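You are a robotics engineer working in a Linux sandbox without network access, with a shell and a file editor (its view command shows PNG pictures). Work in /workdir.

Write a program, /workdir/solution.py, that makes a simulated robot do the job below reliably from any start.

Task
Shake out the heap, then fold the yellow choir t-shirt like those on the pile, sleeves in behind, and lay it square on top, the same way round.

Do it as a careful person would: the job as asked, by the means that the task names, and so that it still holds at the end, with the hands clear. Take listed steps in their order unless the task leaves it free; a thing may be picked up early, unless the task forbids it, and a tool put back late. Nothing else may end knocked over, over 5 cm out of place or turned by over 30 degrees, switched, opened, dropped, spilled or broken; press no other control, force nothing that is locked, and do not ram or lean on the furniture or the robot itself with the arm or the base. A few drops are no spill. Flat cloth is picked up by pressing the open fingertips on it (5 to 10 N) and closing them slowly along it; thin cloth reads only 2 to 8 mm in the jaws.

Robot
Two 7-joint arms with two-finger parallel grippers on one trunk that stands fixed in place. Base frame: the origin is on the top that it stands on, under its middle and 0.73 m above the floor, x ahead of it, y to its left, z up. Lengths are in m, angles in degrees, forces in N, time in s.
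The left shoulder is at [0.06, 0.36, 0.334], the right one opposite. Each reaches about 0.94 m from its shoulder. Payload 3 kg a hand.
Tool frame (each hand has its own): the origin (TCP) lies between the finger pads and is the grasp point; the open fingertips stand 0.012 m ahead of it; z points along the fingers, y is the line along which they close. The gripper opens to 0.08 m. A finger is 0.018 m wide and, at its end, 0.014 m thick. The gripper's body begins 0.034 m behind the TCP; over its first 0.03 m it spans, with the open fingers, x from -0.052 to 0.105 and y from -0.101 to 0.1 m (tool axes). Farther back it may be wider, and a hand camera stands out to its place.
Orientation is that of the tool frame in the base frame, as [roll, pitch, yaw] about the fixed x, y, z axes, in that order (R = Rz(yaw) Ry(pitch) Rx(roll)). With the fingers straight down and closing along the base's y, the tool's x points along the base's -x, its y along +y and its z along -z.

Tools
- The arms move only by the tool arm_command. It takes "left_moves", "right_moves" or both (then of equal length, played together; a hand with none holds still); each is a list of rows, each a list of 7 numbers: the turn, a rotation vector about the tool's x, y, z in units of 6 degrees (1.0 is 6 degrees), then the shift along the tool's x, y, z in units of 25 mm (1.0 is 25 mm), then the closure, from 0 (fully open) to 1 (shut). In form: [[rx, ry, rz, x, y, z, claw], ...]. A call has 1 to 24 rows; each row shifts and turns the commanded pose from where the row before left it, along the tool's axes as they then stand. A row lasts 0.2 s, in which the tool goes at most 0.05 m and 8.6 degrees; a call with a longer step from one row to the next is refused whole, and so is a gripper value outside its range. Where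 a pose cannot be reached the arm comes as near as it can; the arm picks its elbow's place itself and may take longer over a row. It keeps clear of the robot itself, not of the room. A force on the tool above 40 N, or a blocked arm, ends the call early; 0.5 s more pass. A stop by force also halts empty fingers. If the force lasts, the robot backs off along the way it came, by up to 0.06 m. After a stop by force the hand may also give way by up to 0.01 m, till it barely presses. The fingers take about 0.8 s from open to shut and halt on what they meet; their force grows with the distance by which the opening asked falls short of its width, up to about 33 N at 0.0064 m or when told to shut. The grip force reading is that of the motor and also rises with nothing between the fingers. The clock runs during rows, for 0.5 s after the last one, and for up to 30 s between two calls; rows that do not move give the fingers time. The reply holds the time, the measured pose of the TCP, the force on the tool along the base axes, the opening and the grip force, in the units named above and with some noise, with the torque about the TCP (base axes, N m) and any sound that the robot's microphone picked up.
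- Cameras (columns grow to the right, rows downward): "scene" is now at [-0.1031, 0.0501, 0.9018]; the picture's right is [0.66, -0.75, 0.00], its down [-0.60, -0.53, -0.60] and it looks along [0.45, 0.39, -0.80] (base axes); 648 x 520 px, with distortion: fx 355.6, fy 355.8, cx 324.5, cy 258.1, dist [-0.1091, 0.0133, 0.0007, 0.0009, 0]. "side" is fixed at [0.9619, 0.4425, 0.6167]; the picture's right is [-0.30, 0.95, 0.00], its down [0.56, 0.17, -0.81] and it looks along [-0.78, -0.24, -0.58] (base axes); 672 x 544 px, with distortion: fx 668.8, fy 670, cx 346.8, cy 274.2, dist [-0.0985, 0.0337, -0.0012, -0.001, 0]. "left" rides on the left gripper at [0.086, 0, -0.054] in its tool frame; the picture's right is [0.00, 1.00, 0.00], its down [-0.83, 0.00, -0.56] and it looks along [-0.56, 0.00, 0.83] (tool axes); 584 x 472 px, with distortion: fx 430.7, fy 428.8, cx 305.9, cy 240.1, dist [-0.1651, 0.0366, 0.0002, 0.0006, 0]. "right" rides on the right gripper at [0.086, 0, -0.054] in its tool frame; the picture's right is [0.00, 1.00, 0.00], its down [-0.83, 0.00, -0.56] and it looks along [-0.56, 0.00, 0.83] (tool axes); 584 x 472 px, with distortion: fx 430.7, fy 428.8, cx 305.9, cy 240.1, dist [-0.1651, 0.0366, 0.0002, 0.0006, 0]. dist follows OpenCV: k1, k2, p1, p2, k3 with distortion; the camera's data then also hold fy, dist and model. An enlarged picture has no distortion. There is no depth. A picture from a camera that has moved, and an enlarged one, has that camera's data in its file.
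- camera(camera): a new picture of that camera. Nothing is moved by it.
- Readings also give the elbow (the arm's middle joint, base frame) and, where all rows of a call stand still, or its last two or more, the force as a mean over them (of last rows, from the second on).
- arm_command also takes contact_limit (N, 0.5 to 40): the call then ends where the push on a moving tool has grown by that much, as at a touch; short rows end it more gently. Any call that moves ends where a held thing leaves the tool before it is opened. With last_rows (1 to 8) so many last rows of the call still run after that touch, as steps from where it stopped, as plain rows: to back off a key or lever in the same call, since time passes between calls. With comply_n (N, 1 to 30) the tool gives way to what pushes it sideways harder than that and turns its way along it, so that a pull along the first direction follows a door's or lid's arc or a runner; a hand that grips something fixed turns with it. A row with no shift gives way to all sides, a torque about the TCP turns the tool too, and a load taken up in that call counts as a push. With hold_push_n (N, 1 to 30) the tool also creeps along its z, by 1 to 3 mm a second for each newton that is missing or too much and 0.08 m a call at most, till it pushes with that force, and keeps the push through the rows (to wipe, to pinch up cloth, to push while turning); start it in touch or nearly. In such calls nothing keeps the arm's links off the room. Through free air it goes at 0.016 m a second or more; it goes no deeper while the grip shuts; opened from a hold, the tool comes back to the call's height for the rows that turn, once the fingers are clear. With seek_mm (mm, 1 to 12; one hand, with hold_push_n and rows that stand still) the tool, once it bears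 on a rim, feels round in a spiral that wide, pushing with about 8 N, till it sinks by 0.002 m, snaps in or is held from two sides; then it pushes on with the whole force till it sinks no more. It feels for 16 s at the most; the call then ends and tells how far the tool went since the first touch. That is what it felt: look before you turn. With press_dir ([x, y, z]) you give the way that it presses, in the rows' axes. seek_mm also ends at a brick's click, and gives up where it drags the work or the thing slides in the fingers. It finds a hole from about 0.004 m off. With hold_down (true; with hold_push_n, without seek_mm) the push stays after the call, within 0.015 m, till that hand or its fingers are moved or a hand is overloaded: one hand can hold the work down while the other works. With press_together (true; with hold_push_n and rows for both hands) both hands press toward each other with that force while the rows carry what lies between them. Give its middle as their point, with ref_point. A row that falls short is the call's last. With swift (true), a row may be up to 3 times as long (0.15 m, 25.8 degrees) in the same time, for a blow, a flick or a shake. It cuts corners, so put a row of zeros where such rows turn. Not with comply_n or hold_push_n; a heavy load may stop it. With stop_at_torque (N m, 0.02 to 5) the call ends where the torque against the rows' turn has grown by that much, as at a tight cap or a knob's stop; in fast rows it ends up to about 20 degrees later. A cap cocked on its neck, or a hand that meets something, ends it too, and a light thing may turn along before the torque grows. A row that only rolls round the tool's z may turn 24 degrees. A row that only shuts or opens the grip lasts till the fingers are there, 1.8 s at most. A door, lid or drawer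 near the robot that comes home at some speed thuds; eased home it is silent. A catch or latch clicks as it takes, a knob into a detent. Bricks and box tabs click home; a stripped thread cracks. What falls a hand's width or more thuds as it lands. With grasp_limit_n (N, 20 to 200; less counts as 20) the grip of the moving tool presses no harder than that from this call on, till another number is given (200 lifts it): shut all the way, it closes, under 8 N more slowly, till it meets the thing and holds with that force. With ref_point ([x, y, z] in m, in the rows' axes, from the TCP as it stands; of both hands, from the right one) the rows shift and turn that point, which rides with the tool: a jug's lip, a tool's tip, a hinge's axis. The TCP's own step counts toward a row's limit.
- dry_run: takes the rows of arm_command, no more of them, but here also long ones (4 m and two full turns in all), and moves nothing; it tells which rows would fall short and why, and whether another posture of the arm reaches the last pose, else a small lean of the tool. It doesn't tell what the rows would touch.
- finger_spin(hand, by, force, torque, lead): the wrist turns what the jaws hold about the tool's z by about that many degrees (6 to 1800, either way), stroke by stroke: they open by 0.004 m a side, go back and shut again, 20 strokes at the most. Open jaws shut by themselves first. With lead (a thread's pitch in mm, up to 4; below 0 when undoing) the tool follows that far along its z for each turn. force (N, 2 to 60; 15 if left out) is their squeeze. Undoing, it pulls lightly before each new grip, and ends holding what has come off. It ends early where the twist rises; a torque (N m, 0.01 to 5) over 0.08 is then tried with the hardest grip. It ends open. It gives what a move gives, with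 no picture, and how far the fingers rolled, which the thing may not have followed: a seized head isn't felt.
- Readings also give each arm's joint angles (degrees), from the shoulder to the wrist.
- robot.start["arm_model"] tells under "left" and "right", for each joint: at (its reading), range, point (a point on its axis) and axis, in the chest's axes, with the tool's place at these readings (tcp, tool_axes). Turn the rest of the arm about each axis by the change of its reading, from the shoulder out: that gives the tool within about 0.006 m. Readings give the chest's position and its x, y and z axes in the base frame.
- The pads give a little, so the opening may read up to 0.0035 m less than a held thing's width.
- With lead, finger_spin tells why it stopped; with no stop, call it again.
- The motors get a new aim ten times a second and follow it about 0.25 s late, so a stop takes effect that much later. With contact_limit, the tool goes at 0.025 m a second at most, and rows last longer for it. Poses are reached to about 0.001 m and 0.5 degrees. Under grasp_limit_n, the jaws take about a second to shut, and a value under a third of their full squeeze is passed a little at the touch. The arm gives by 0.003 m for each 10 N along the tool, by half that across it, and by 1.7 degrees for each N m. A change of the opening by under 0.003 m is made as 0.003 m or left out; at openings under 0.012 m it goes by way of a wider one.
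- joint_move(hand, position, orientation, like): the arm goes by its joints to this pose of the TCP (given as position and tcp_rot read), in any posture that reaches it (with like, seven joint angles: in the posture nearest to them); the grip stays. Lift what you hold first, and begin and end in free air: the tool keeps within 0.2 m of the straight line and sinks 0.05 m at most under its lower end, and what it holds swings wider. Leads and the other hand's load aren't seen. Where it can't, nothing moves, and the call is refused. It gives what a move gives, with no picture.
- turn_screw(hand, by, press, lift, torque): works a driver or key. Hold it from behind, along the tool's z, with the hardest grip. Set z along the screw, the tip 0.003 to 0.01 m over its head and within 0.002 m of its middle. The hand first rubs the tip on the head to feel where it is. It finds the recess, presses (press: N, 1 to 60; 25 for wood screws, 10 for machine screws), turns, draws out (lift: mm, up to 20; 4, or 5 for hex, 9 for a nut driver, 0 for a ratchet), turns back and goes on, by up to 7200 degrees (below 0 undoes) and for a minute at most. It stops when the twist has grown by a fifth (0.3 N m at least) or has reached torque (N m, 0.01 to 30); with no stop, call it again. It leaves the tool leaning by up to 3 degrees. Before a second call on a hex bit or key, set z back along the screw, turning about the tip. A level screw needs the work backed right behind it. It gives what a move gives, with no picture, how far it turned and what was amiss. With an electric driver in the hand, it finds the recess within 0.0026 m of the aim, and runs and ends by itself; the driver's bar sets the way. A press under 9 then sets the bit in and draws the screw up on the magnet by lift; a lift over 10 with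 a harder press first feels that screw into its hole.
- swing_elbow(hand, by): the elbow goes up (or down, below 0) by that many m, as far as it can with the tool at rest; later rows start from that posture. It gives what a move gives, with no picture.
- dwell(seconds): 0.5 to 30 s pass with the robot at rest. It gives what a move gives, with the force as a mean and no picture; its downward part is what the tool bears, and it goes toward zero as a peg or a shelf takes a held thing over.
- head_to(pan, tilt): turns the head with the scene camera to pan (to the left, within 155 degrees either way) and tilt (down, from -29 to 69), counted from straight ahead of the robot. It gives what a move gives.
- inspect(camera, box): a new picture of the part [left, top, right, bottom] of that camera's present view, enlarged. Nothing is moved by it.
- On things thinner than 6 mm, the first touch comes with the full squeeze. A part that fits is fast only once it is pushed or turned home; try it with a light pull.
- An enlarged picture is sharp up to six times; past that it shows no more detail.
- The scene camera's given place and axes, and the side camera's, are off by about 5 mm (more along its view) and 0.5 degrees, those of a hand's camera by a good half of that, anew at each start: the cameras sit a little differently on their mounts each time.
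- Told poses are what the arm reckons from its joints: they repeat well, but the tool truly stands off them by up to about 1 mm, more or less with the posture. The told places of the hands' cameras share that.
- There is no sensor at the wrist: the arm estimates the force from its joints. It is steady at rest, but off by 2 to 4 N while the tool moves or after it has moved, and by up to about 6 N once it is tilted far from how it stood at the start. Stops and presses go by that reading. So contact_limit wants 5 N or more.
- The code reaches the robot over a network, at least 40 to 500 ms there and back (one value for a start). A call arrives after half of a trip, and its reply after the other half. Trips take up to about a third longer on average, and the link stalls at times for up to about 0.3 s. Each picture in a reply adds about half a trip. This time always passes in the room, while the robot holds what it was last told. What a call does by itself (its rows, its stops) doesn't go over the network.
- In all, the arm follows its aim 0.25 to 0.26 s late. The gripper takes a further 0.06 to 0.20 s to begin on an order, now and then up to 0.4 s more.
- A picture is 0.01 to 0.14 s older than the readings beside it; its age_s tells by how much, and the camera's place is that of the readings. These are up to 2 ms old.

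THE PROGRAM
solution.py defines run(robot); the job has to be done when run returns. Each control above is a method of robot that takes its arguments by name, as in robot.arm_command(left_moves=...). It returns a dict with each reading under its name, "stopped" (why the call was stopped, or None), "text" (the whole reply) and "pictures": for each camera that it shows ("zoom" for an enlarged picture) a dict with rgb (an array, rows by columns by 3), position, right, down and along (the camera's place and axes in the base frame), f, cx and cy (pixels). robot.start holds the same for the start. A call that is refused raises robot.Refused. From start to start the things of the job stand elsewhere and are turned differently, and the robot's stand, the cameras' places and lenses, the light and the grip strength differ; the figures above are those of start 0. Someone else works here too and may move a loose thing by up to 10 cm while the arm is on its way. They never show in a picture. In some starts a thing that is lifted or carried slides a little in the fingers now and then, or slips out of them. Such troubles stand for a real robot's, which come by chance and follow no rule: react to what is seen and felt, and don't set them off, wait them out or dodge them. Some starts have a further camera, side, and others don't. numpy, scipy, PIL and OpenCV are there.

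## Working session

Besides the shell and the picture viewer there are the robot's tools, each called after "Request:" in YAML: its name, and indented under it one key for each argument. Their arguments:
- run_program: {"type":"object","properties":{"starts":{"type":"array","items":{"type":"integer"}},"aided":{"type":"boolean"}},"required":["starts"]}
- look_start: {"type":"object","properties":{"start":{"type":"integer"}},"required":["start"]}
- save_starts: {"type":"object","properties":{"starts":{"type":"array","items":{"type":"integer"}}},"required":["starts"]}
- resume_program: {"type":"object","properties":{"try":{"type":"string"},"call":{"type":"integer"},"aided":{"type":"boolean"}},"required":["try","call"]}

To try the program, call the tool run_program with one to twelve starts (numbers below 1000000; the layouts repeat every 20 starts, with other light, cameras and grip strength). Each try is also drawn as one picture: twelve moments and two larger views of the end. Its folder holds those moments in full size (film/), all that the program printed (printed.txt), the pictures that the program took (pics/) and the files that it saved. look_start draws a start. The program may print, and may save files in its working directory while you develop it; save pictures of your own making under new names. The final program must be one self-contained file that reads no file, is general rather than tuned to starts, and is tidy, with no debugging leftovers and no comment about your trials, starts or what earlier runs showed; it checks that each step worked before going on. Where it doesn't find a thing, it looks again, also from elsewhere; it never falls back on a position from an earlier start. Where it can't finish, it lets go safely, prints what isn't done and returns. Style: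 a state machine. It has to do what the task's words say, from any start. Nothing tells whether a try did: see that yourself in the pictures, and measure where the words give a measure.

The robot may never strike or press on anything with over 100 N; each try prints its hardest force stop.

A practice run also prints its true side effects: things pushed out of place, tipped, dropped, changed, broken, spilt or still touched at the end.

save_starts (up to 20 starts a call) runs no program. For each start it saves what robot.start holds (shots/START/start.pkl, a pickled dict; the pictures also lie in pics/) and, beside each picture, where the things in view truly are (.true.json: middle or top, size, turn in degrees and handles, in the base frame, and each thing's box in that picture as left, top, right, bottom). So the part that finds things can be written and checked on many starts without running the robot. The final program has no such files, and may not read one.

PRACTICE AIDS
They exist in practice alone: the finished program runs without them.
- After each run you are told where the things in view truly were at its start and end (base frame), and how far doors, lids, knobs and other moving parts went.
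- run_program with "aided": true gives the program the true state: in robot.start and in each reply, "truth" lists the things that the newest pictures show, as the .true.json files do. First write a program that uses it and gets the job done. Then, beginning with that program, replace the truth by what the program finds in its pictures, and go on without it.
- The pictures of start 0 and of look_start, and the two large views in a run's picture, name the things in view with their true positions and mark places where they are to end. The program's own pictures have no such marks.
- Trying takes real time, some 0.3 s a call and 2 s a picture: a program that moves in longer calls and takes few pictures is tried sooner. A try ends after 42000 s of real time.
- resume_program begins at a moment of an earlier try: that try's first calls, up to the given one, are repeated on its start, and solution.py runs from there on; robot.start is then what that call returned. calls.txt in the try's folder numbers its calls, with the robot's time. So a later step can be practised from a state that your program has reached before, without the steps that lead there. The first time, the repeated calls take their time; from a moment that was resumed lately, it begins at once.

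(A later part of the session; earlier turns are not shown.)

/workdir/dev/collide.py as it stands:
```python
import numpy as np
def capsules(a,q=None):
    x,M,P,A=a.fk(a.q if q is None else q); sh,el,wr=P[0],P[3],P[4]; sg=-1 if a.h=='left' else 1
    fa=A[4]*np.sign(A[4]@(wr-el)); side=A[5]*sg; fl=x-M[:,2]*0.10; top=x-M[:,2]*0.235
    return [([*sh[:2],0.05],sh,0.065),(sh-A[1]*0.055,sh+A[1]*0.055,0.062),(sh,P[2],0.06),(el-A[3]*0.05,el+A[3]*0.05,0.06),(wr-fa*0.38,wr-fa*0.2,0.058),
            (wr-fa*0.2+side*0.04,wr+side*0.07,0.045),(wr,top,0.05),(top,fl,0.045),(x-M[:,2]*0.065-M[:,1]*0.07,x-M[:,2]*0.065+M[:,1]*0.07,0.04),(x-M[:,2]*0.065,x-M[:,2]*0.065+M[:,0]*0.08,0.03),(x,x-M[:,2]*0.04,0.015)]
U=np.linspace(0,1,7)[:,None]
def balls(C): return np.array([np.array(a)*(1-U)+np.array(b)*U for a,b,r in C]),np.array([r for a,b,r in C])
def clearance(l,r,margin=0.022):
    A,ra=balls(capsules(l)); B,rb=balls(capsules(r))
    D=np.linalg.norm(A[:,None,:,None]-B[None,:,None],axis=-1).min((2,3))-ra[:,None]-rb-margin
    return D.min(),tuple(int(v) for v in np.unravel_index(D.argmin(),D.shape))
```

```bash
cd /workdir; cat dev/e4.py; cat dev/mock.py
```

```text
Z = np.array([0, 0, 1.0])
def v3(p, z): return np.array([p[0], p[1], z], float)
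def unit(v): return np.asarray(v, float) / np.linalg.norm(v)
def lean(d, ang): return Rot.from_rotvec(np.cross(Z, unit(v3(d, 0))) * np.radians(ang))
def deg(d): return np.degrees(np.arctan2(d[1], d[0]))
def jaw(h, d):
    """yaw that closes along d"""
    c = -90 if h == "left" else 75
    return (deg(d) - 90 - c + 90) % 180 - 90 + c
SH = {"left": np.array([0.06, 0.36]), "right": np.array([0.06, -0.36])}
def reach(h, p, yaw):
    d = np.asarray(p[:2]) - SH[h]; r = np.linalg.norm(d)
    ang = np.interp(r, [0.19, 0.30, 0.72, 0.90], [25, 0, 0, -35]) - np.interp(np.hypot(r, max(p[2] - 0.12, 0) * 1.0), [0.66, 0.9], [0, 35]) * (p[2] > 0.3)
    return lean(d, max(ang, -50)) * down(yaw)
def W(h, p, yaw, c=None): return (np.array(p, float), reach(h, p, yaw), c)

def pinch(b, T, V, push=False, op=None, lift=0.05, tag="p"):
    """T: hand -> (xy, closing direction pointing out of the cloth)"""
    op = op or V["open"]; c0 = 1 - op / 0.08
    yaw = {h: jaw(h, d) for h, (p, d) in T.items()}
    pin = V["pin"] and not push
    P = {h: np.array(p[:2]) + (unit(d[:2]) * op / 2 * 0 if pin else 0) for h, (p, d) in T.items()}
    zt = 0.02 if push else V["z"]
    way = {h: [W(h, v3(P[h], max(0.09, min(b.pos(h)[2], 0.14))), yaw[h], c0), W(h, v3(P[h], 0.035), yaw[h], c0), W(h, v3(P[h], zt + 0.005), yaw[h], c0), W(h, v3(P[h], zt), yaw[h], c0)] for h in T}
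    b.go(step=0.1, turn=20, kw=dict(swift=True), **{h: w[:1] for h, w in way.items()})
    b.go(**{h: w[1:] for h, w in way.items()}); st(b, tag + " touch")
    n = V["n"]
    paths = {}
    for h, (p, d) in T.items():
        d = unit(v3(d, 0))
        q = b.pos(h).copy()
        if not push: q[2] += np.clip((b.force(h)[2] - 7) / 3300, -0.002, 0.008)
        paths[h] = [(q + (-d * op / 2 * (i + 1) / n if pin else np.cross(d, Z) * 0.0004 * (i + 1)), b.rot(h), c0 + (1 - c0) * (i + 1) / n) for i in range(n)]
        if push: paths[h] = [(q, b.rot(h), c0)] * 3 + paths[h]
        paths[h] += [(paths[h][-1][0] + np.cross(d, Z) * 0.0004 * i, b.rot(h), 1.0) for i in (1, 2)]
    b.play(paths, **(dict(hold_push_n=7) if push else {})); st(b, tag + " shut")
    for h in T: b.cam(h, tag)
    if lift:
        b.go(**{h: (b.pos(h) + Z * lift, None) for h in T}); st(b, tag + " up")
    return all(b.gap(h) > 0.0006 for h in T)

def shake(b, hs, amp=0.1, n=2):
    b.play({h: [(b.pos(h) + [0, 0, dz], b.rot(h), 1.0) for dz in [-amp, -amp, 0, 0] * n] for h in hs}, swift=True)

BOX = [240, 200, 540, 440]
def own(b, tag, box=BOX):
    pic = look(b, tag, box)
    if b.truth is None: pic = look(b, tag + "w")
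    return np.array(b.truth["own_corners"] + [b.truth["neck"]]), pic

def cloth_pts(pic, ymax):
    X, Y = np.meshgrid(np.arange(0.05, 0.62, 0.002), np.arange(-0.55, ymax, 0.002), indexing="ij")
    m = biggest(plane_mask(pic, np.stack([X, Y, np.full_like(X, 0.004)], -1)))
    return np.stack([X[m], Y[m]], -1)

def inward(P, p):
    return unit(P[np.linalg.norm(P - p[:2], axis=1) < 0.06].mean(0) - p[:2])

def run(robot):
    b = Bot(robot)
    x0 = round(robot.start["left_position"][0], 3)
    V = {0.331: dict(open=0.03, z=0.013, n=4, pin=False, inn=0.008), 0.449: dict(open=0.045, z=0.013, n=5, pin=False, inn=0.008),
         0.364: dict(open=0.03, z=0.013, n=4, pin=True, inn=0.004), 0.372: dict(open=0.045, z=0.013, n=5, pin=True, inn=0.004),
         0.414: dict(open=0.025, z=0.013, n=3, pin=False, inn=0.016), 0.398: dict(open=0.04, z=0.013, n=2, pin=False, inn=0.016)}[x0]
    log(V)
    T = things(robot.start)
    heap = [t for t in T if t["name"].startswith("yellow")][0]
    pile = [t for t in T if t["name"].startswith("folded")][0]
    ymax = pile["centre"][1] - 0.095 - 0.115 * abs(np.cos(np.radians(pile["yaw"]))) - 0.012
    b.head(0, 56)
    S = np.array(heap["own_corners"][2][:2]); d = unit(S - heap["centre"][:2])
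    b.go(left=(v3(S, 0.2), down(jaw("left", [d[1], -d[0]])), 0.3), right=([0.47, -0.42, 0.25], down(45), 0.3))
    if not pinch(b, {"left": (S - d * 0.008, np.array([d[1], -d[0]]))}, V, push=True, op=0.05, lift=0, tag="g1"): return
    b.go(left=[W("left", v3(S, 0.45), -90), W("left", [0.40, -0.2, 0.66], -90)], step=0.09, turn=15, kw=dict(swift=True))
    shake(b, ["left"]); st(b, "shaken")
    K, _ = own(b, "h0", None)
    ln = 0.66 - K[:, 2].min(); low = int(np.argmin(K[:4, 2])); log("hang", ln, low)
    b.go(left=[W("left", [0.40, -0.27, ln], -90), W("left", [0.40, -0.27 + 0.72 * ln, 0.45 * ln], -90)]); st(b, "laid")
    K, pic = own(b, "l0")
    d = inward(cloth_pts(pic, ymax), K[low])
    if not pinch(b, {"right": (K[low, :2] + d * V["inn"], -d)}, V, tag="g2"): return
    def two(way, **kw):
        b.go(left=[W("left", [x, yc + half, z], -90) for x, yc, z, half in way], right=[W("right", [x, yc - half, z], 90) for x, yc, z, half in way], **kw)
    half = (ln - 0.035) / 2
    two([(0.5, -0.17, 0.42, half - 0.02), (0.6, -0.17, 0.42, half)]); st(b, "diag")
    shake(b, HANDS, n=1)
    own(b, "d0", None)
    two([(0.62, -0.17, 0.13, half), (0.45, -0.17, 0.09, half)])
    b.go(left=[W("left", [0.22, -0.17 + half - 0.07, 0.06], -90), (None, None, 0.4), W("left", [0.3, 0.12, 0.2], -90)],
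         right=[W("right", [0.36, -0.17 - half - 0.04, 0.07], 90)]); st(b, "dragged")
    K, pic = own(b, "d1")
    k = 3 if low == 0 else 2
    log("sleeve", k)
    P = cloth_pts(pic, ymax); d = inward(P, K[k]); g = K[k, :2] + d * V["inn"]
    while g[0] > 0.525: g = g + d * 0.003 + [-0.001, 0]
    if not pinch(b, {"left": (g, -d)}, V, tag="g3"): return
    a = np.array([0.259, -0.966]); n = np.array([0.966, 0.259])
    yO = min(0.02, ymax - 0.03); O = np.array([(0.305 - 0.259 * yO) / 0.966, yO])
    def at(u, v, z): return v3(O + n * u + a * v, z)
    def side(way, **kw):
        b.go(left=[W("left", w[0], -75, w[2] if len(w) > 2 else None) for w in way], right=[W("right", w[1], 105, w[2] if len(w) > 2 else None) for w in way], **kw)
    def lay(tag):
        side([(at(0.12, 0.13, 0.46), at(0.12, 0.40, 0.40)), (at(0.24, 0.125, 0.48), at(0.24, 0.40, 0.40))]); st(b, tag + " up")
        shake(b, HANDS, n=1)
        own(b, tag + "h", None)
        side([(at(0.26, 0.125, 0.2), at(0.26, 0.40, 0.12)), (at(0.1, 0.12, 0.10), at(0.16, 0.40, 0.07)), (at(-0.185, 0.12, 0.075), at(-0.12, 0.40, 0.04))]); st(b, tag + " dragged")
    def away():
        b.go(left=[(None, None, 0.45), (b.pos("left") + Z * 0.07, None), W("left", [0.40, 0.22, 0.25], -75)], right=[(None, None, 0.45), (b.pos("right") + Z * 0.07, None), W("right", [0.42, -0.58, 0.2], 105)])
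    def far(K):
        ks = 2 + int(K[3, :2] @ n > K[2, :2] @ n); kh = int(K[1, :2] @ n > K[0, :2] @ n)
        ax = unit((K[0, :2] + K[1, :2]) / 2 - K[4, :2]); nn = np.array([-ax[1], ax[0]])
        gs = K[ks, :2] + ax * 0.018 - nn * (V["inn"] + 0.004); gh = K[kh, :2] - ax * 0.012 - nn * V["inn"]
        while gs[0] > 0.528: gs = gs - nn * 0.003
        while gh[0] > 0.528: gh = gh - nn * 0.003
        return gs, gh, ax, nn
    lay("a"); away(); st(b, "flat1")
    K, pic = own(b, "f1"); own(b, "f1z", [280, 240, 500, 416])
    gs, gh, ax, nn = far(K)
    if not pinch(b, {"left": (gs, nn), "right": (gh, nn)}, V, tag="g4"): return
    lay("b"); own(b, "f2")
    def arc(u, v, th, sgn, w=0.092):
        rho = abs(u) - w
        return at(sgn * (w + rho * np.cos(np.radians(th))), v, 0.022 + rho * np.sin(np.radians(th)) * 0.9)
    side([(arc(0.215, 0.12, th, -1), arc(0.135, 0.40, th, -1)) for th in (70, 100, 130, 160, 180)], step=0.03); st(b, "fold1")
    own(b, "f3"); away()
    K, pic = own(b, "f4"); own(b, "f4z", [280, 240, 500, 416])
    gs, gh, ax, nn = far(K)
    if not pinch(b, {"left": (gs, nn), "right": (gh, nn)}, V, lift=0, tag="g5"): return
    O, a, n = K[4, :2], ax, nn
    us, vs, uh, vh = (gs - O) @ n, (gs - O) @ a, (gh - O) @ n, (gh - O) @ a
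    log("far", us, vs, uh, vh)
    side([(arc(us, vs, th, 1), arc(uh, vh, th, 1)) for th in (30, 60, 90, 120, 150, 180)], step=0.03); st(b, "fold2")
    own(b, "f5"); away()
    own(b, "f6"); own(b, "f6z", [280, 240, 500, 416]); st(b, "end")
import sys; sys.path.insert(0,'/workdir/dev')
import pickle, json, numpy as np, os
from kin import *
from render import *
import collide
class Refused(Exception): pass
def rz(a): return Rot.from_euler('z',a,degrees=True).as_matrix()
TABLE=box([0.1475,0.16,-0.05],[0.3975,0.72,0.05],rad=0.012,mu=0.7)
class Mock:
    Refused=Refused
    def __init__(s,n,seed=0,layers='auto',heap=True,ik=True,slip=0.0,tmu=0.6,film=None,**kw):
        s.rng=np.random.default_rng(seed*100+n); s.layers=layers; s.useik=ik; s.slip=slip; s.film=film; s.frames=[]
        s.S=S=pickle.load(open(f'/workdir/shots/{n%20}/start.pkl','rb'))
        s.T=json.load(open(f'/workdir/shots/{n%20}/pics/000_scene.true.json'))['things']
        s.pile=[t for t in s.T if t['name'].startswith('folded')][0]; s.pc=np.array(s.pile['centre'][:2]); s.pR=rz(s.pile['yaw']-90)
        s.arm={h:Arm(h,S) for h in ('left','right')}; s.t=0; s.c=Cloth(**kw); s.tex=texture(s.rng)
        s.cmd={h:list(a.fk(a.q)[:2]) for h,a in s.arm.items()}; s.pose={h:list(v) for h,v in s.cmd.items()}
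        s.gap={h:0.08 for h in s.arm}; s.want=dict(s.gap); s.held={h:None for h in s.arm}; s.F={h:0 for h in s.arm}; s.headpos=list(S['head pan, tilt']); s.quiet=0
        tb=TABLE.copy(); tb[0,3]=tmu
        s.OB=[box([*s.pc,0.0],[0.108,0.09,0.048],s.pR,rad=0.014,mu=0.6),box([*s.pc,-0.014],[0.135,0.11,0.02],s.pR,rad=0.005,mu=0.5),
              box([0.045,0.36,0.1],[0.085,0.075,0.2],rad=0.06),box([0.045,-0.36,0.1],[0.085,0.075,0.2],rad=0.06),tb]
        s.err=(s.rng.normal(size=3)*0.003,Rot.from_rotvec(s.rng.normal(size=3)*np.radians(0.3)).as_matrix()); s.gain=s.rng.uniform(0.75,1.1)
        s.warn=[]
        if heap: s.makeheap(n,seed)
        else: s.c.flat([0.33,0.0],-90)
        s.start=None
    def begin(s):
        s.t=0; s.start=s.rep(); s.start['arm_model']=s.S['arm_model']; s.start['pictures']={k:s.pic(k) for k in ('scene','left','right')}; return s
    def makeheap(s,n,seed):
        c=s.c; k=(n+7*seed)%24; f=f'/workdir/dev/heaps/{k}_{c.n}.npy'
        if not os.path.exists(f):
            r=np.random.default_rng(k); c.flat([0,0.2],-90,up=k%2); big=[box([0,0,-0.05],[2,2,0.05],rad=0.012,mu=0.8)]
            g=np.linalg.norm(c.UV-c.UV[r.integers(c.n)],axis=1)<0.025; c.W[g]=0
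            for v,T in (([0,0,0.4],1.2),([0,0,0],1.2),([0,0,-0.3],1.4)): c.D[g,:3]=v; c.run(int(T*250),big)
            c.W[:]=1; c.run(250,big); os.makedirs(os.path.dirname(f),exist_ok=True); np.save(f,c.X)
        X=np.load(f); X[:,:2]-=(X[:,:2].max(0)+X[:,:2].min(0))/2; X[:,:3]=X[:,:3]@rz(s.rng.uniform(0,360)).T
        X[:,:2]+=[min(0.425,0.54-X[:,0].max()),max(0.47,s.pc[1]+0.12-X[:,1].min())]; c.X[:]=X; c.V[:]=0; c.mem[:]=0; c.run(100,s.OB)
    def support(s,p):
        l=(np.array(p[:2])-s.pc)@s.pR[:2,:2]
        return 0.048 if abs(l[0])<0.115 and abs(l[1])<0.097 else 0.006 if abs(l[0])<0.14 and abs(l[1])<0.115 else 0.0 if p[0]<0.552 else -1
    def topmap(s,res=0.002):
        X=s.c.X; return rast(np.stack([X[:,0]/res,(X[:,1]+0.7)/res],1),X[:,2]+1,s.c.T,400,800)
    def grab(s,h):
        c=s.c; p,R=s.pose[h]; g=s.gap[h]; l=(c.X[:,:3]-p)@R
        pressed=s.F[h]>0.5; zmax=0.03 if pressed else 0.013
        k=(abs(l[:,0])<0.0145)&(abs(l[:,1])<g/2+0.005)&(l[:,2]<zmax)&(l[:,2]>-0.035)&(c.W>0.5)
        Z,ID,_=s.topmap(); at=lambda P:Z[((P[...,1]+0.7)/0.002+0.5).astype(int).clip(0,799),(P[...,0]/0.002+0.5).astype(int).clip(0,399)]
        on=[at(p+R@[0,sg*(g/2+0.005),0.012])>0 for sg in(1,-1)]
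        if pressed and not any(on) and not at(p+R@[0,0,0.012])>0: k[:]=False
        if pressed and k.any() and (s.layers=='top' or s.layers=='auto' and all(on)):
            vis=at(c.X)-1<c.X[:,2]+0.0012
            if (k&vis).any(): k&=vis
        k=np.flatnonzero(k)
        if len(k):
            uv=c.UV[k]; groups=len({(c.side[j]==0,)+tuple(np.round(c.UV[j]-uv[0],1)) for j in k})
            s.held[h]=dict(k=k,l=l[k],g=g,pressed=pressed,thick=0.0019*min(4,max(1,round(len(k)/3.5))),f=0,tent=min(g/2,0.02))
        else: s.held[h]=dict(k=k,thick=0.0)
    def tick(s,poses,n8=5):
        c=s.c; dt=n8*8*c.dt; s.t+=dt; active=False; OB=[]
        for h in s.arm:
            p,R=poses[h]; p=p.copy(); zs=s.support(p)+0.003+max((R@[x,y,0.012])[2]*-1 for x in(-0.009,0.009) for y in(-s.gap[h]/2-0.007,s.gap[h]/2+0.007))
            s.F[h]=max(0,(zs+0.0003-p[2])*3300); p[2]=max(p[2],zs); vel=(p-s.pose[h][0])/dt; s.pose[h]=[p,R]
            H=s.held[h]
            if s.want[h]<s.gap[h]-0.0015 and H is None and s.gap[h]>0.008: s.grab(h); H=s.held[h]
            lo=H['thick'] if H else 0; g0=s.gap[h]; s.gap[h]=max(lo,g0+np.clip(s.want[h]-g0,-0.1*dt,0.1*dt))
            if H and (s.gap[h]>g0+1e-5 and s.gap[h]>0.006 or len(H['k'])==0 and s.gap[h]>0.001 and abs(s.want[h]-s.gap[h])<1e-4 or len(H['k']) and s.gap[h]>0.012 and np.linalg.norm(vel)>0.05):
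                c.W[H['k']]=1; s.held[h]=H=None; active=True
            if H and len(H['k']) and s.slip and np.linalg.norm(vel)>0.1 and p[2]>0.1 and s.rng.random()<s.slip*dt:
                c.W[H['k']]=1; H.update(k=H['k'][:0],thick=0.0); s.say('slip',h)
            if H and len(H['k']):
                H['f']=f=max(H['f'],1-(s.gap[h]-lo)/max(H['g']-lo,1e-4)); l=H['l'].copy(); y=l[:,1].copy(); q=1-0.85*f
                l[:,1]=np.clip(y,-H['g']/2,H['g']/2)*q+(y-np.clip(y,-H['g']/2,H['g']/2))
                if H['pressed']: l[:,2]-=np.maximum(H['tent']-abs(y)*H['tent']/(H['g']/2),0)*np.sqrt(1-q*q)*0.9
                c.W[H['k']]=0; c.D[H['k'],:3]=(p+l@R.T-c.X[H['k'],:3])/dt; active|=abs(c.D[H['k']]).max()>0.002
                e=np.isin(c.E,H['k']).sum(1)==1; st=np.linalg.norm(c.X[c.E[e,0]]-c.X[c.E[e,1]],axis=1)/c.EL[e]
                if f>0.95 and len(st) and np.sort(st)[-2:].mean()>1.5:
                    s.say('overstretch',h,round(st.max(),2)); c.W[H['k']]=1; H.update(k=H['k'][:0],thick=0.0)
            cen=p+R@[0.0265,0,-0.064]
            if np.abs(c.X[:,:3]-cen).max(1).min()<0.11: OB.append(box(cen,[0.06,0.085,0.03],R,rad=0.025,mu=0.2,vel=vel)); active|=np.linalg.norm(vel)>0.002
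            low=min((p+R@[x,y,-0.034])[2]-s.support(p+R@[x,y,-0.034]) for x in(-0.052,0.105) for y in(-0.1,0.1))
            if low<0: s.say('body hits',h,round(low,3))
        s.quiet=0 if active or np.percentile(abs(c.V),99)>0.012 else s.quiet+dt
        if s.quiet<0.3: c.run(n8,OB+s.OB)
        if s.film and s.t>=len(s.frames)*s.film: s.frames.append((s.t,c.X.copy(),{h:(v[0].copy(),v[1].copy(),s.gap[h]) for h,v in s.pose.items()}))
    def say(s,*a):
        if not s.warn or s.warn[-1][1][:2]!=a[:2] or s.t-s.warn[-1][0]>2: print('   !! t=%.1f'%s.t,*a); s.warn.append((s.t,a))
    def idle(s,T):
        for _ in range(int(round(T/0.02))): s.tick(s.cmd)
    def truth(s):
        X=s.c.X[:,:3]; K=X[s.c.keys].round(3).tolist(); Z,_,_=s.topmap()
        return [dict(name='yellow choir t-shirt',centre=X.mean(0).round(3).tolist(),top_z=float(X[:,2].max()),own_corners=K[:4],neck=K[4],lies_open=round(float((Z>0).sum()*4e-6/0.1485),2))]+[t for t in s.T if not t['name'].startswith('yellow')]
    def rep(s,stopped=None,text=''):
        r={'stopped':stopped,'time_s':round(s.t,1),'text':text,'pictures':{},'truth':s.truth(),'head pan, tilt':s.headpos}
        for h,a in s.arm.items():
            p,M=s.pose[h]
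            r.update({h+'_position':p.round(4).tolist(),h+'_tcp_rot':Rot.from_matrix(M).as_euler('xyz',degrees=True).round(1).tolist(),h+'_finger_gap':round(float(s.gap[h]),4),h+'_contact_force':[0,0,round(float(s.F[h]),1)],h+'_elbow':a.fk(a.q)[2][3].round(3).tolist(),h+'_joint angles':np.degrees(a.q).round(1).tolist()})
        return r
    def arm_command(s,left_moves=None,right_moves=None,swift=False,contact_limit=None,hold_push_n=None,**kw):
        k=3 if swift else 1; M={h:r for h,r in (('left',left_moves),('right',right_moves)) if r}; n=len(next(iter(M.values()))); text=''
        assert all(len(r)==n for r in M.values()) and 1<=n<=24
        for rows in M.values():
            for r in rows: assert (np.linalg.norm(r[:3])*6<=8.6*k+1e-6 or np.linalg.norm(r[:2])<1e-6 and abs(r[2])<=4) and np.linalg.norm(r[3:6])*0.025<=0.05*k+1e-6 and 0<=r[6]<=1,r
        s.idle(0.1); sm={h:list(v) for h,v in s.cmd.items()}
        def follow(goal):
            for h in sm:
                sm[h]=[sm[h][0]+(goal[h][0]-sm[h][0])*0.22,sm[h][1]@Rot.from_rotvec(Rot.from_matrix(sm[h][1].T@goal[h][1]).as_rotvec()*0.22).as_matrix()]
            s.tick(sm)
        for j in range(n):
            old={h:list(v) for h,v in s.cmd.items()}; q0={h:a.q.copy() for h,a in s.arm.items()}
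            for h,rows in M.items():
                r=np.array(rows[j]); p,R=s.cmd[h]; s.cmd[h]=[p+R@r[3:6]*0.025,R@Rot.from_rotvec(np.radians(r[:3]*6)).as_matrix()]; s.want[h]=0.08*(1-r[6])
                if hold_push_n: s.cmd[h][0][2]=s.support(p)+0.013
                if s.useik:
                    a=s.arm[h]; a.q,e,er,P=a.ik(*s.cmd[h])
                    if e>0.004 or er>2: s.say('reach',h,s.cmd[h][0].round(3),round(e,3),round(er,1),np.degrees(a.q).round(0))
                    if P[3][0]<-0.14: s.say('elbow',h,P[3].round(3))
            if s.useik:
                d,which=collide.clearance(s.arm['left'],s.arm['right'])
                if d<0: s.say('arms meet','',round(d,3),which,s.cmd['left'][0].round(2),s.cmd['right'][0].round(2))
            m=int(10*max(1,max(np.degrees(abs(a.q-q0[h])).max() for h,a in s.arm.items())/(30 if swift else 14)))
            for u in range(1,m+1):
                follow({h:[old[h][0]+(s.cmd[h][0]-old[h][0])*u/m,old[h][1]@Rot.from_rotvec(Rot.from_matrix(old[h][1].T@s.cmd[h][1]).as_rotvec()*u/m).as_matrix()] for h in old})
            if max(s.F.values())>40: s.say('force',s.F)
        for _ in range(25): follow(s.cmd)
        s.idle(0.1); return s.rep(text=text)
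    def dry_run(s,**k): return s.rep()
    def dwell(s,seconds): s.idle(seconds); return s.rep()
    def head_to(s,pan,tilt): s.idle(1.7); s.headpos=[pan,tilt]; return s.rep()
    def camdata(s,name):
        d={k:v for k,v in s.S['pictures'][name].items() if k!='rgb'}
        if name=='scene':
            pan,t=s.headpos; t=np.radians(t); R=rz(pan); al=np.array([np.cos(t),0,-np.sin(t)]); dn=np.array([-np.sin(t),0,-np.cos(t)])
            d.update(position=R@(np.array([0.0632,0,-0.0014]))+[-0.15,0,0.90],right=R@[0,-1,0],down=R@dn,along=R@al)
        else:
            p,R=s.pose[name]; d.update(position=p+R@[0.086,0,-0.054],right=R[:,1].copy(),down=R@[-0.829,0,-0.559],along=R@[-0.559,0,0.829])
        return d
    def items(s,arms=True):
        c=s.c; V,T,U=clothmesh(c); it=[(V,T,U,True),(*gridmesh([-0.25,-0.56,0],[0.795,0,0],[0,1.44,0],20,36),(0.16,0.27,0.2),False)]
        it+=[(*boxmesh([*s.pc,0.003],[0.135,0.11,0.003],s.pR),(0.75,0.6,0.38),True),(*boxmesh([*s.pc+s.pR[:2,0]*0.004,0.026],[0.102,0.089,0.021],s.pR),(0.74,0.60,0.19),True)]
        V,T=gridmesh([-0.108,-0.089,0.048],[0.216,0,0],[0,0.178,0],4,4); it.append((V@s.pR.T+[*s.pc,0],T,(V[:,[1,0]]+[-TU0,0.118])/TR,True))
        it+=[(*capsule([0.2,-0.34,-0.03],[0.2,-0.40,-0.03],0.07),(0.6,0.27,0.08),True),(*capsule([0,0,0],[-0.15,0,0.8],0.03),(0.3,0.3,0.33),False),(*boxmesh([0.05,0,0.02],[0.05,0.027,0.02]),(0.4,0.4,0.45),False)]
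        for h,a in s.arm.items():
            p,R=s.pose[h]
            if s.useik and arms: it+=[(*capsule(*k),(0.8,0.8,0.78),False) for k in collide.capsules(a)[:-3]]
            it+=[(*boxmesh(p+R@[0,sg*(s.gap[h]/2+0.007),-0.012],[0.009,0.007,0.024],R),(0.1,0.1,0.1),True) for sg in(1,-1)]
            if arms: it+=[(*boxmesh(p+R@[0,0,-0.067],[0.035,0.1,0.033],R),(0.8,0.8,0.78),False),(*boxmesh(p+R@[0.07,0,-0.08],[0.03,0.022,0.016],R),(0.2,0.2,0.2),False)]
        return it
    def pic(s,name,box=None):
        d=s.camdata(name); h,w=s.S['pictures'][name]['rgb'].shape[:2]
        if box:
            k=min(w/(box[2]-box[0]),h/(box[3]-box[1])); u=cv2.undistortPoints(np.array([[[(box[0]+box[2])/2,(box[1]+box[3])/2]]],float),np.array([[d['f'],0,d['cx']],[0,d['fy'],d['cy']],[0,0,1]]),d['dist'])[0,0]
            f=d['f']*k*0.957; d.update(f=f,cx=w/2-u[0]*f,cy=h/2-u[1]*f); d.pop('dist'); d.pop('fy')
        t=dict(d); e=1 if name=='scene' else 0.5; E=s.err[1] if name=='scene' else np.eye(3)
        t.update(position=d['position']+s.err[0]*e,**{k:E@d[k] for k in('right','down','along')})
        d['rgb']=render(t,w,h,s.items(),s.tex,s.rng,s.gain); return d
    def camera(s,camera):
        s.idle(0.1); p=s.pic(camera); s.idle(0.15); r=s.rep(); r['pictures']={camera:p}; return r
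    def inspect(s,camera,box):
        s.idle(0.1); p=s.pic(camera,box); s.idle(0.15); r=s.rep(); r['pictures']={'zoom':p}; return r
    def view(s,eye=(0.33,-0.1,1.5),at=(0.33,-0.1,0),f=850,w=400,h=340,arms=False):
        al=np.subtract(at,eye); al=al/np.linalg.norm(al); r=np.array([0,-1.,0]) if al[2]<-0.99 else np.cross(al,[0,0,1]); r/=np.linalg.norm(r)
        return render(dict(position=np.array(eye),along=al,right=r,down=np.cross(al,r),f=f,cx=w/2,cy=h/2),w,h,s.items(arms),s.tex,s.rng)
```

```bash
cd /workdir; cat dev/vis.py dev/free.py /tmp/m/t.py /tmp/m/f4.py /tmp/m/f5.py dev/collide.py dev/kin.py; ls runs/005_start*/ | head -120
```

```text
import pickle, numpy as np, cv2, json, glob
from PIL import Image
def load(p):
    if p.endswith('.pkl'): return pickle.load(open(p,'rb'))['pic']
    d=json.load(open(p[:-4]+'.json')); d={k:(np.array(v) if isinstance(v,list) else v) for k,v in d.items()}
    d['rgb']=np.array(Image.open(p).convert('RGB')); return d
def project(pic,P):
    P=np.asarray(P,float)-pic['position']
    z=P@pic['along']; x=P@pic['right']/z; y=P@pic['down']/z
    if pic.get('dist') is not None:
        k1,k2,p1,p2,k3=pic['dist']; r2=x*x+y*y; s=1+k1*r2+k2*r2*r2+k3*r2**3
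        x,y=x*s+2*p1*x*y+p2*(r2+2*x*x), y*s+p1*(r2+2*y*y)+2*p2*x*y
    return np.stack([pic['f']*x+pic['cx'],pic.get('fy',pic['f'])*y+pic['cy']],-1)
def top(pic,x0,x1,y0,y1,res=0.002,z=0.0,grid=True):
    xs=np.arange(x1,x0,-res); ys=np.arange(y1,y0,-res)
    X,Y=np.meshgrid(xs,ys,indexing='ij')
    uv=project(pic,np.stack([X,Y,np.full_like(X,z)],-1)).astype(np.float32)
    im=cv2.remap(pic['rgb'],uv[...,0],uv[...,1],cv2.INTER_CUBIC)
    if grid:
        for x in np.arange(np.ceil(x0*10)/10,x1,0.1):
            r=int(round((x1-x)/res)); im[r:r+1,::4]=255; cv2.putText(im,f'{x:.1f}',(2,r-2),0,0.35,(255,255,255))
        for y in np.arange(np.ceil(y0*10)/10,y1,0.1):
            c=int(round((y1-y)/res)); im[::4,c:c+1]=255; cv2.putText(im,f'{y:.1f}',(c+2,10),0,0.35,(255,255,255))
    return im
def tile(ims,cols,labels=None):
    h=max(i.shape[0] for i in ims); w=max(i.shape[1] for i in ims)
    rows=(len(ims)+cols-1)//cols
    W=np.zeros((h*rows,w*cols,3),np.uint8)
    for k,i in enumerate(ims):
        i=np.ascontiguousarray(i if i.ndim==3 else np.stack([i]*3,-1))
        if labels: cv2.putText(i,str(labels[k]),(4,14),0,0.5,(255,60,60),1)
        W[(k//cols)*h:(k//cols)*h+i.shape[0],(k%cols)*w:(k%cols)*w+i.shape[1]]=i
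    return W
def save(im,p='/workdir/dev/v.png'): Image.fromarray(im).save(p)
def shot(path,x0=0.06,x1=0.62,y0=-0.50,y1=0.10,res=0.001,z=0.003,grid=True):
    D=pickle.load(open(path,'rb'))
    im=top(D['pic'],x0,x1,y0,y1,res=res,z=z,grid=grid)
    for T in [t for t in (D.get('truth') or []) if t['name'].startswith('yellow')]:
        for k,p in enumerate(T['own_corners']+[T['neck']]):
            c=(int((y1-p[1])/res),int((x1-p[0])/res)); cv2.circle(im,c,3,(255,0,255),1); cv2.putText(im,'HhSsN'[k],(c[0]+5,c[1]),0,0.5,(255,0,255),1)
    return im
import sys,time,os; os.environ['OPENBLAS_NUM_THREADS']='1'; sys.path.insert(0,'/workdir/dev')
from mock import *
from vis import *
from multiprocessing import Pool
Z=np.array([0,0,1.]); HS=('left','right')
def v3(p,z): return np.array([p[0],p[1],z],float)
def unit(v): return np.asarray(v,float)/np.linalg.norm(v)
def dn(d):
    y=unit(v3(d,0)); return np.stack([np.cross(y,-Z),y,-Z],1)
class Free(Mock):
    def __init__(s,n=0,wide=False,**k):
        super().__init__(n,ik=False,**k); s.ims=[]; s.labs=[]
        for h,y in zip(HS,(0.5,-0.7)): s.cmd[h]=[np.array([0.4,y,0.4]),dn([1,0])]; s.pose[h]=list(s.cmd[h])
        if wide: s.OB=s.OB[:2]+[box([0,0,-0.05],[2,2,0.05],rad=0.012,mu=s.OB[-1][0,3])]; f=s.support; s.support=lambda p:max(f(p),0)
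    def go(s,speed=0.2,T=None,**G):
        G={h:(g if isinstance(g,list) else [g]) for h,g in G.items()}; sm={h:list(v) for h,v in s.cmd.items()}
        def follow():
            for h in sm: sm[h]=[sm[h][0]+(s.cmd[h][0]-sm[h][0])*0.22,sm[h][1]@Rot.from_rotvec(Rot.from_matrix(sm[h][1].T@s.cmd[h][1]).as_rotvec()*0.22).as_matrix()]
            s.tick(sm)
        for k in range(max(map(len,G.values()))):
            a={h:list(s.cmd[h]) for h in G}; b={}
            for h,g in G.items():
                w=g[min(k,len(g)-1)]; b[h]=(np.array(w[0],float),w[1]) if isinstance(w,tuple) else (np.array(w,float),a[h][1])
            rv={h:Rot.from_matrix(a[h][1].T@b[h][1]).as_rotvec() for h in G}
            n=max(2,int((T or max(max(np.linalg.norm(b[h][0]-a[h][0])/speed,np.linalg.norm(rv[h])/0.7) for h in G))/0.02))
            for j in range(1,n+1):
                for h in G: s.cmd[h]=[a[h][0]+(b[h][0]-a[h][0])*j/n,a[h][1]@Rot.from_rotvec(rv[h]*j/n).as_matrix()]
                follow()
        for _ in range(20): follow()
    def pinch(s,op=0.03,**G):
        for h,(p,d) in G.items():
            s.cmd[h]=[v3(p,s.support(p)+0.013),dn(d) if np.ndim(d)==1 else d]; s.pose[h]=list(s.cmd[h]); s.gap[h]=s.want[h]=op
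        s.idle(0.04)
        for k in range(1,11):
            for h in G: s.want[h]=op*(1-k/10)
            s.idle(0.06)
        s.idle(0.1); return all(s.gap[h]>0.001 for h in G)
    def drop(s,*hs):
        hs=hs or HS
        for h in hs: s.want[h]=0.035
        s.idle(0.5)
        for h in hs: s.cmd[h]=[np.array([0.4,0.9 if h=='left' else -0.9,0.6]),s.cmd[h][1]]; s.pose[h]=list(s.cmd[h])
        s.idle(0.4)
    def mat(s,u,v):
        c=s.c; d=np.linalg.norm(c.UV-[u,v],axis=1); k=np.argsort(d)[:8]; w=1/(d[k]+0.004)
        A=np.c_[c.UV[k]-[u,v],np.ones(8)]*w[:,None]; return np.linalg.lstsq(A,c.X[k,:3]*w[:,None],rcond=None)[0][2]
    def snap(s,lab='',side=None,at=None,f=850):
        X=s.c.X[:,:3]; at=(X.max(0)+X.min(0))/2 if at is None else np.array(at)
        s.ims.append(s.view(at+(np.array([0,0,1.5]) if side is None else unit(side)*1.5),at,f=f,w=300,h=300)); s.labs.append(lab)
    def score(s):
        l=(s.c.X[:,:2]-s.pc)@s.pR[:2,:2]; lo,hi=l.min(0),l.max(0); col=(s.mat(0,0.02)[:2]-s.pc)@s.pR[:2,:2]
        return 'L%d W%d e%d,%d,%d,%d c%d h%d'%tuple(np.round(1000*np.r_[hi-lo,lo+[0.1145,0.0945],hi-[0.1145,0.0945],col[1],s.c.X[:,2].max()-0.048]))
def runall(fn,args,out='/workdir/dev/v.png'):
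    t=time.time()
    with Pool(2) as p: R=p.starmap(fn,[(a,) for a in args],1)
    n=max(len(r[0]) for r in R); ims=[];labs=[]
    for i,l in R: ims+=i+[i[0]*0]*(n-len(i)); labs+=l+['']*(n-len(i))
    save(tile(ims,n,labs),out); print('took',round(time.time()-t))
import sys,time,os; sys.path.insert(0,'/workdir/dev'); d='/tmp/m/'+sys.argv[1]; os.makedirs(d,exist_ok=True); os.chdir(d)
from mock import *
from vis import *
import importlib.util
sp=importlib.util.spec_from_file_location('sol','/workdir/solution.py'); sol=importlib.util.module_from_spec(sp); sp.loader.exec_module(sol)
m=Mock(0,heap=False,**eval(sys.argv[2])); c=m.c
c.flat([0.4,0.62],180)
m.begin(); t=time.time()
sol.run(m); print(time.time()-t,m.t)
import sys; sys.path.insert(0,'/workdir/dev')
from free import *
O=np.array([0.36,-0.5]); at=lambda u,v,z=0:np.array([O[0]+u,O[1]+v,z])
def half(s,V):
    U=(0.148,-0.148); vf=V.get('vf',0.222)
    s.pinch(0.03,**{h:(at(u,vf),[0,1]) for h,u in zip(HS,U)})
    s.go(speed=0.15,**{h:[at(u,vf,0.25),at(u,vf+0.02,0.22),at(u,vf+0.12,0.15),at(u,vf+0.24,0.03)] for h,u in zip(HS,U)}); s.drop(); s.snap('half')
def trial(V):
    s=Free(3,heap=False,wide=True,layers='all',**V.get('k',{})); s.c.flat(O,90,up=True); s.idle(0.3)
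    half(s,V); X=s.c.X; vf=X[:,1].max()-O[1]-0.012; vc=s.mat(0.09,0.021)[1]-O[1]+0.014; w=0.09; L=vf-vc
    s.pinch(0.04,left=(at(w,vf),[1,0]),right=(at(w,vc),[1,0]))
    s.go(left=[at(w,vf,0.42)],right=[at(w,vc,0.42)]); s.snap('hang',side=[-0.6,-1,0.3])
    P=lambda a,u,z:v3(s.pc+s.pR[:2,:2]@[a,-u],z+0.048); A={'left':0.1,'right':0.1-L}
    s.go(**{h:[(P(a,0.08,0.42),dn(-s.pR[:2,1]))] for h,a in A.items()}); s.idle(0.6)
    both=lambda W,**k:s.go(**k,**{h:[P(a,u,z) for u,z in W] for h,a in A.items()})
    both(V['path'][0],speed=0.12); s.snap('mid',side=[1,0.1,0.2],f=1200)
    both(V['path'][1],speed=0.12); s.snap('end',side=[1,0.1,0.2],f=1400); s.drop(); s.snap(s.score(),f=1400,at=v3(s.pc,0.05)); s.snap('',side=[0.5,-1,0.5],f=1400)
    print(s.score())
    return s.ims,s.labs
p2=[[(0.08,0.345),(-0.05,0.26),(-0.14,0.17)],[(-0.05,0.17),(0.03,0.12),(0.085,0.03)]]
p3=[[(0.07,0.335),(-0.02,0.26),(-0.10,0.17)],[(-0.03,0.16),(0.04,0.11),(0.085,0.035)]]
if __name__=='__main__': runall(trial,[dict(path=p,k=dict(bend=b)) for p in(p2,p3) for b in(0.012,0.018)])
import sys; sys.path.insert(0,'/workdir/dev'); sys.path.insert(0,'/tmp/m')
from f4 import *
import copy
KS=[dict(bend=0.012,mu=0.6),dict(bend=0.018,mu=0.6),dict(bend=0.015,mu=0.4,thick=0.0025),dict(bend=0.015,mu=0.9)]
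cache={}
def hung(k,w):
    if (k,w) not in cache:
        s=Free(3,heap=False,wide=True,layers='all',**KS[k]); s.c.flat(O,90,up=True); s.idle(0.3); s.snap=lambda *a,**k:0
        for o in s.OB[:1]: o[0,3]=KS[k]['mu']
        half(s,{}); X=s.c.X; vf=X[:,1].max()-O[1]-0.012; vc=s.mat(w,0.021)[1]-O[1]+0.014; s.L=vf-vc
        s.pinch(0.04,left=(at(w,vf),[1,0]),right=(at(w,vc),[1,0]))
        s.go(left=[at(w,vf,0.42)],right=[at(w,vc,0.42)]); s.A={'left':0.1,'right':0.1-s.L}
        s.go(**{h:[(P(s,a,0.08,0.40),dn(-s.pR[:2,1]))] for h,a in s.A.items()}); s.idle(1.5); del s.snap; cache[k,w]=s
    return copy.deepcopy(cache[k,w])
P=lambda s,a,u,z:v3(s.pc+s.pR[:2,:2]@[a,-u],z+0.048)
def lay(V):
    s=hung(V['k'],V['w']); both=lambda W,**k:s.go(**k,**{h:[P(s,a,u,z) for u,z in W] for h,a in s.A.items()})
    n=V.get('n',2); sp=V.get('sp',0.12)
    both(V['path'][:n],speed=sp); s.snap('mid',side=[1,0.1,0.15],f=1000,at=v3(s.pc,0.13))
    both(V['path'][n:n+1],speed=sp); s.snap('mid',side=[1,0.1,0.15],f=1200,at=v3(s.pc,0.1))
    both(V['path'][n+1:],speed=sp); s.snap('end',side=[1,0.1,0.15],f=1400,at=v3(s.pc,0.07)); s.drop(); s.snap(s.score(),f=1400,at=v3(s.pc,0.05)); s.snap('',side=[1,-0.1,0.15],f=1400,at=v3(s.pc,0.07)); s.snap('',side=[-1,-0.1,0.15],f=1400,at=v3(s.pc,0.07))
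    print(V,s.score(),flush=True)
    return s.ims,s.labs
if __name__=='__main__':
    runall(lay,[dict(k=k,w=w,path=p) for w,p in [(0.085,[(0.07,0.335),(-0.09,0.17),(-0.02,0.085),(0.075,0.025)]),(0.075,[(0.09,0.33),(-0.08,0.16),(-0.03,0.085),(0.065,0.025)]),(0.075,[(0.09,0.33),(-0.06,0.17),(-0.01,0.08),(0.065,0.025)])] for k in (0,1)])
import numpy as np
def capsules(a,q=None):
    x,M,P,A=a.fk(a.q if q is None else q); sh,el,wr=P[0],P[3],P[4]; sg=-1 if a.h=='left' else 1
    fa=A[4]*np.sign(A[4]@(wr-el)); side=A[5]*sg; fl=x-M[:,2]*0.10; top=x-M[:,2]*0.235
    return [([*sh[:2],0.05],sh,0.065),(sh-A[1]*0.055,sh+A[1]*0.055,0.062),(sh,P[2],0.06),(el-A[3]*0.05,el+A[3]*0.05,0.06),(wr-fa*0.38,wr-fa*0.2,0.058),
            (wr-fa*0.2+side*0.04,wr+side*0.07,0.045),(wr,top,0.05),(top,fl,0.045),(x-M[:,2]*0.065-M[:,1]*0.07,x-M[:,2]*0.065+M[:,1]*0.07,0.04),(x-M[:,2]*0.065,x-M[:,2]*0.065+M[:,0]*0.08,0.03),(x,x-M[:,2]*0.04,0.015)]
U=np.linspace(0,1,7)[:,None]
def balls(C): return np.array([np.array(a)*(1-U)+np.array(b)*U for a,b,r in C]),np.array([r for a,b,r in C])
def clearance(l,r,margin=0.022):
    A,ra=balls(capsules(l)); B,rb=balls(capsules(r))
    D=np.linalg.norm(A[:,None,:,None]-B[None,:,None],axis=-1).min((2,3))-ra[:,None]-rb-margin
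    return D.min(),tuple(int(v) for v in np.unravel_index(D.argmin(),D.shape))
import pickle, numpy as np
from scipy.spatial.transform import Rotation as Rot
S0=pickle.load(open('/workdir/shots/0/start.pkl','rb'))
def rod(a,t):
    x,y,z=a; c,s=np.cos(t),np.sin(t); C=1-c
    return np.array([[c+x*x*C,x*y*C-z*s,x*z*C+y*s],[y*x*C+z*s,c+y*y*C,y*z*C-x*s],[z*x*C-y*s,z*y*C+x*s,c+z*z*C]])
class Arm:
    def __init__(s,h,start=S0):
        m=start['arm_model'][h]; s.h=h
        s.q0=np.radians(m['at']); s.lim=np.radians(m['range'])
        s.pt=np.array(m['point'])+[0,0,0.334]; s.ax=np.array(m['axis'],float); s.ax/=np.linalg.norm(s.ax,axis=1)[:,None]
        s.tcp=np.array(m['tcp'])+[0,0,0.334]; s.R0=Rot.from_euler('xyz',start[h+'_tcp_rot'],degrees=True).as_matrix()
        s.q=s.q0.copy()
    def fk(s,q):
        R=np.eye(3); t=np.zeros(3); P=[];A=[]
        for i in range(7):
            P.append(R@s.pt[i]+t); A.append(R@s.ax[i])
            Ri=rod(s.ax[i],q[i]-s.q0[i]); t=t+R@(s.pt[i]-Ri@s.pt[i]); R=R@Ri
        return R@s.tcp+t,R@s.R0,np.array(P),np.array(A)
    def ik(s,p,R,q=None,it=30,null=0.02):
        q=(s.q if q is None else q).copy()
        for k in range(it):
            x,M,P,A=s.fk(q)
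            e=np.r_[p-x,0.3*Rot.from_matrix(R@M.T).as_rotvec()]
            J=np.vstack([np.cross(A,x-P).T,0.3*A.T])
            mid=s.lim.mean(1); half=(s.lim[:,1]-s.lim[:,0])/2
            u=(q-mid)/half
            w=np.ones(7)
            for _ in range(3):
                Jw=J*w; Ji=Jw.T@np.linalg.inv(Jw@Jw.T+2e-5*np.eye(6))
                dq=w*(Ji@e)
                if k<3:
                    g=-u**5*3; g[2]-=q[2]*1.0; g[4]-=q[4]*0.2
                    dq+=w*((np.eye(7)-Ji@Jw)@(g*null*w))
                bad=((q+dq>s.lim[:,1])|(q+dq<s.lim[:,0]))&(w>0.5)
                if not bad.any(): break
                w[bad]=0.01
            m=np.abs(dq).max()
            if m>0.2: dq*=0.2/m
            q=np.clip(q+dq,s.lim[:,0],s.lim[:,1])
            if k>=3 and np.abs(e).max()<1e-4: break
        x,M,P,A=s.fk(q)
        return q,np.linalg.norm(p-x),np.degrees(Rot.from_matrix(R@M.T).magnitude()),P
runs/005_start0/:
ah.pkl
bh.pkl
calls.txt
d0.pkl
d1.pkl
f1.pkl
f1z.pkl
f2.pkl
f3.pkl
f4.pkl
f4z.pkl
f5.pkl
f6.pkl
f6z.pkl
film
film.png
g1_left.pkl
g2_right.pkl
g3_left.pkl
g4_left.pkl
g4_right.pkl
g5_left.pkl
g5_right.pkl
h0.pkl
l0.pkl
log.txt
pics
printed.txt
solution.py

runs/005_start1/:
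calls.txt
d0.pkl
d1.pkl
film
film.png
g1_left.pkl
g2_right.pkl
g3_left.pkl
h0.pkl
l0.pkl
log.txt
pics
printed.txt
solution.py

runs/005_start2/:
ah.pkl
calls.txt
d0.pkl
d1.pkl
f1.pkl
f1z.pkl
film
film.png
g1_left.pkl
g2_right.pkl
g3_left.pkl
g4_left.pkl
g4_right.pkl
h0.pkl
l0.pkl
log.txt
pics
printed.txt
solution.py

runs/005_start3/:
calls.txt
film
film.png
g1_left.pkl
g2_right.pkl
h0.pkl
l0.pkl
log.txt
pics
printed.txt
solution.py

runs/005_start6/:
calls.txt
film
film.png
g1_left.pkl
h0.pkl
l0.pkl
log.txt
pics
printed.txt
solution.py

runs/005_start8/:
calls.txt
film
film.png
g1_left.pkl
g2_right.pkl
h0.pkl
l0.pkl
log.txt
pics
printed.txt
solution.py
```

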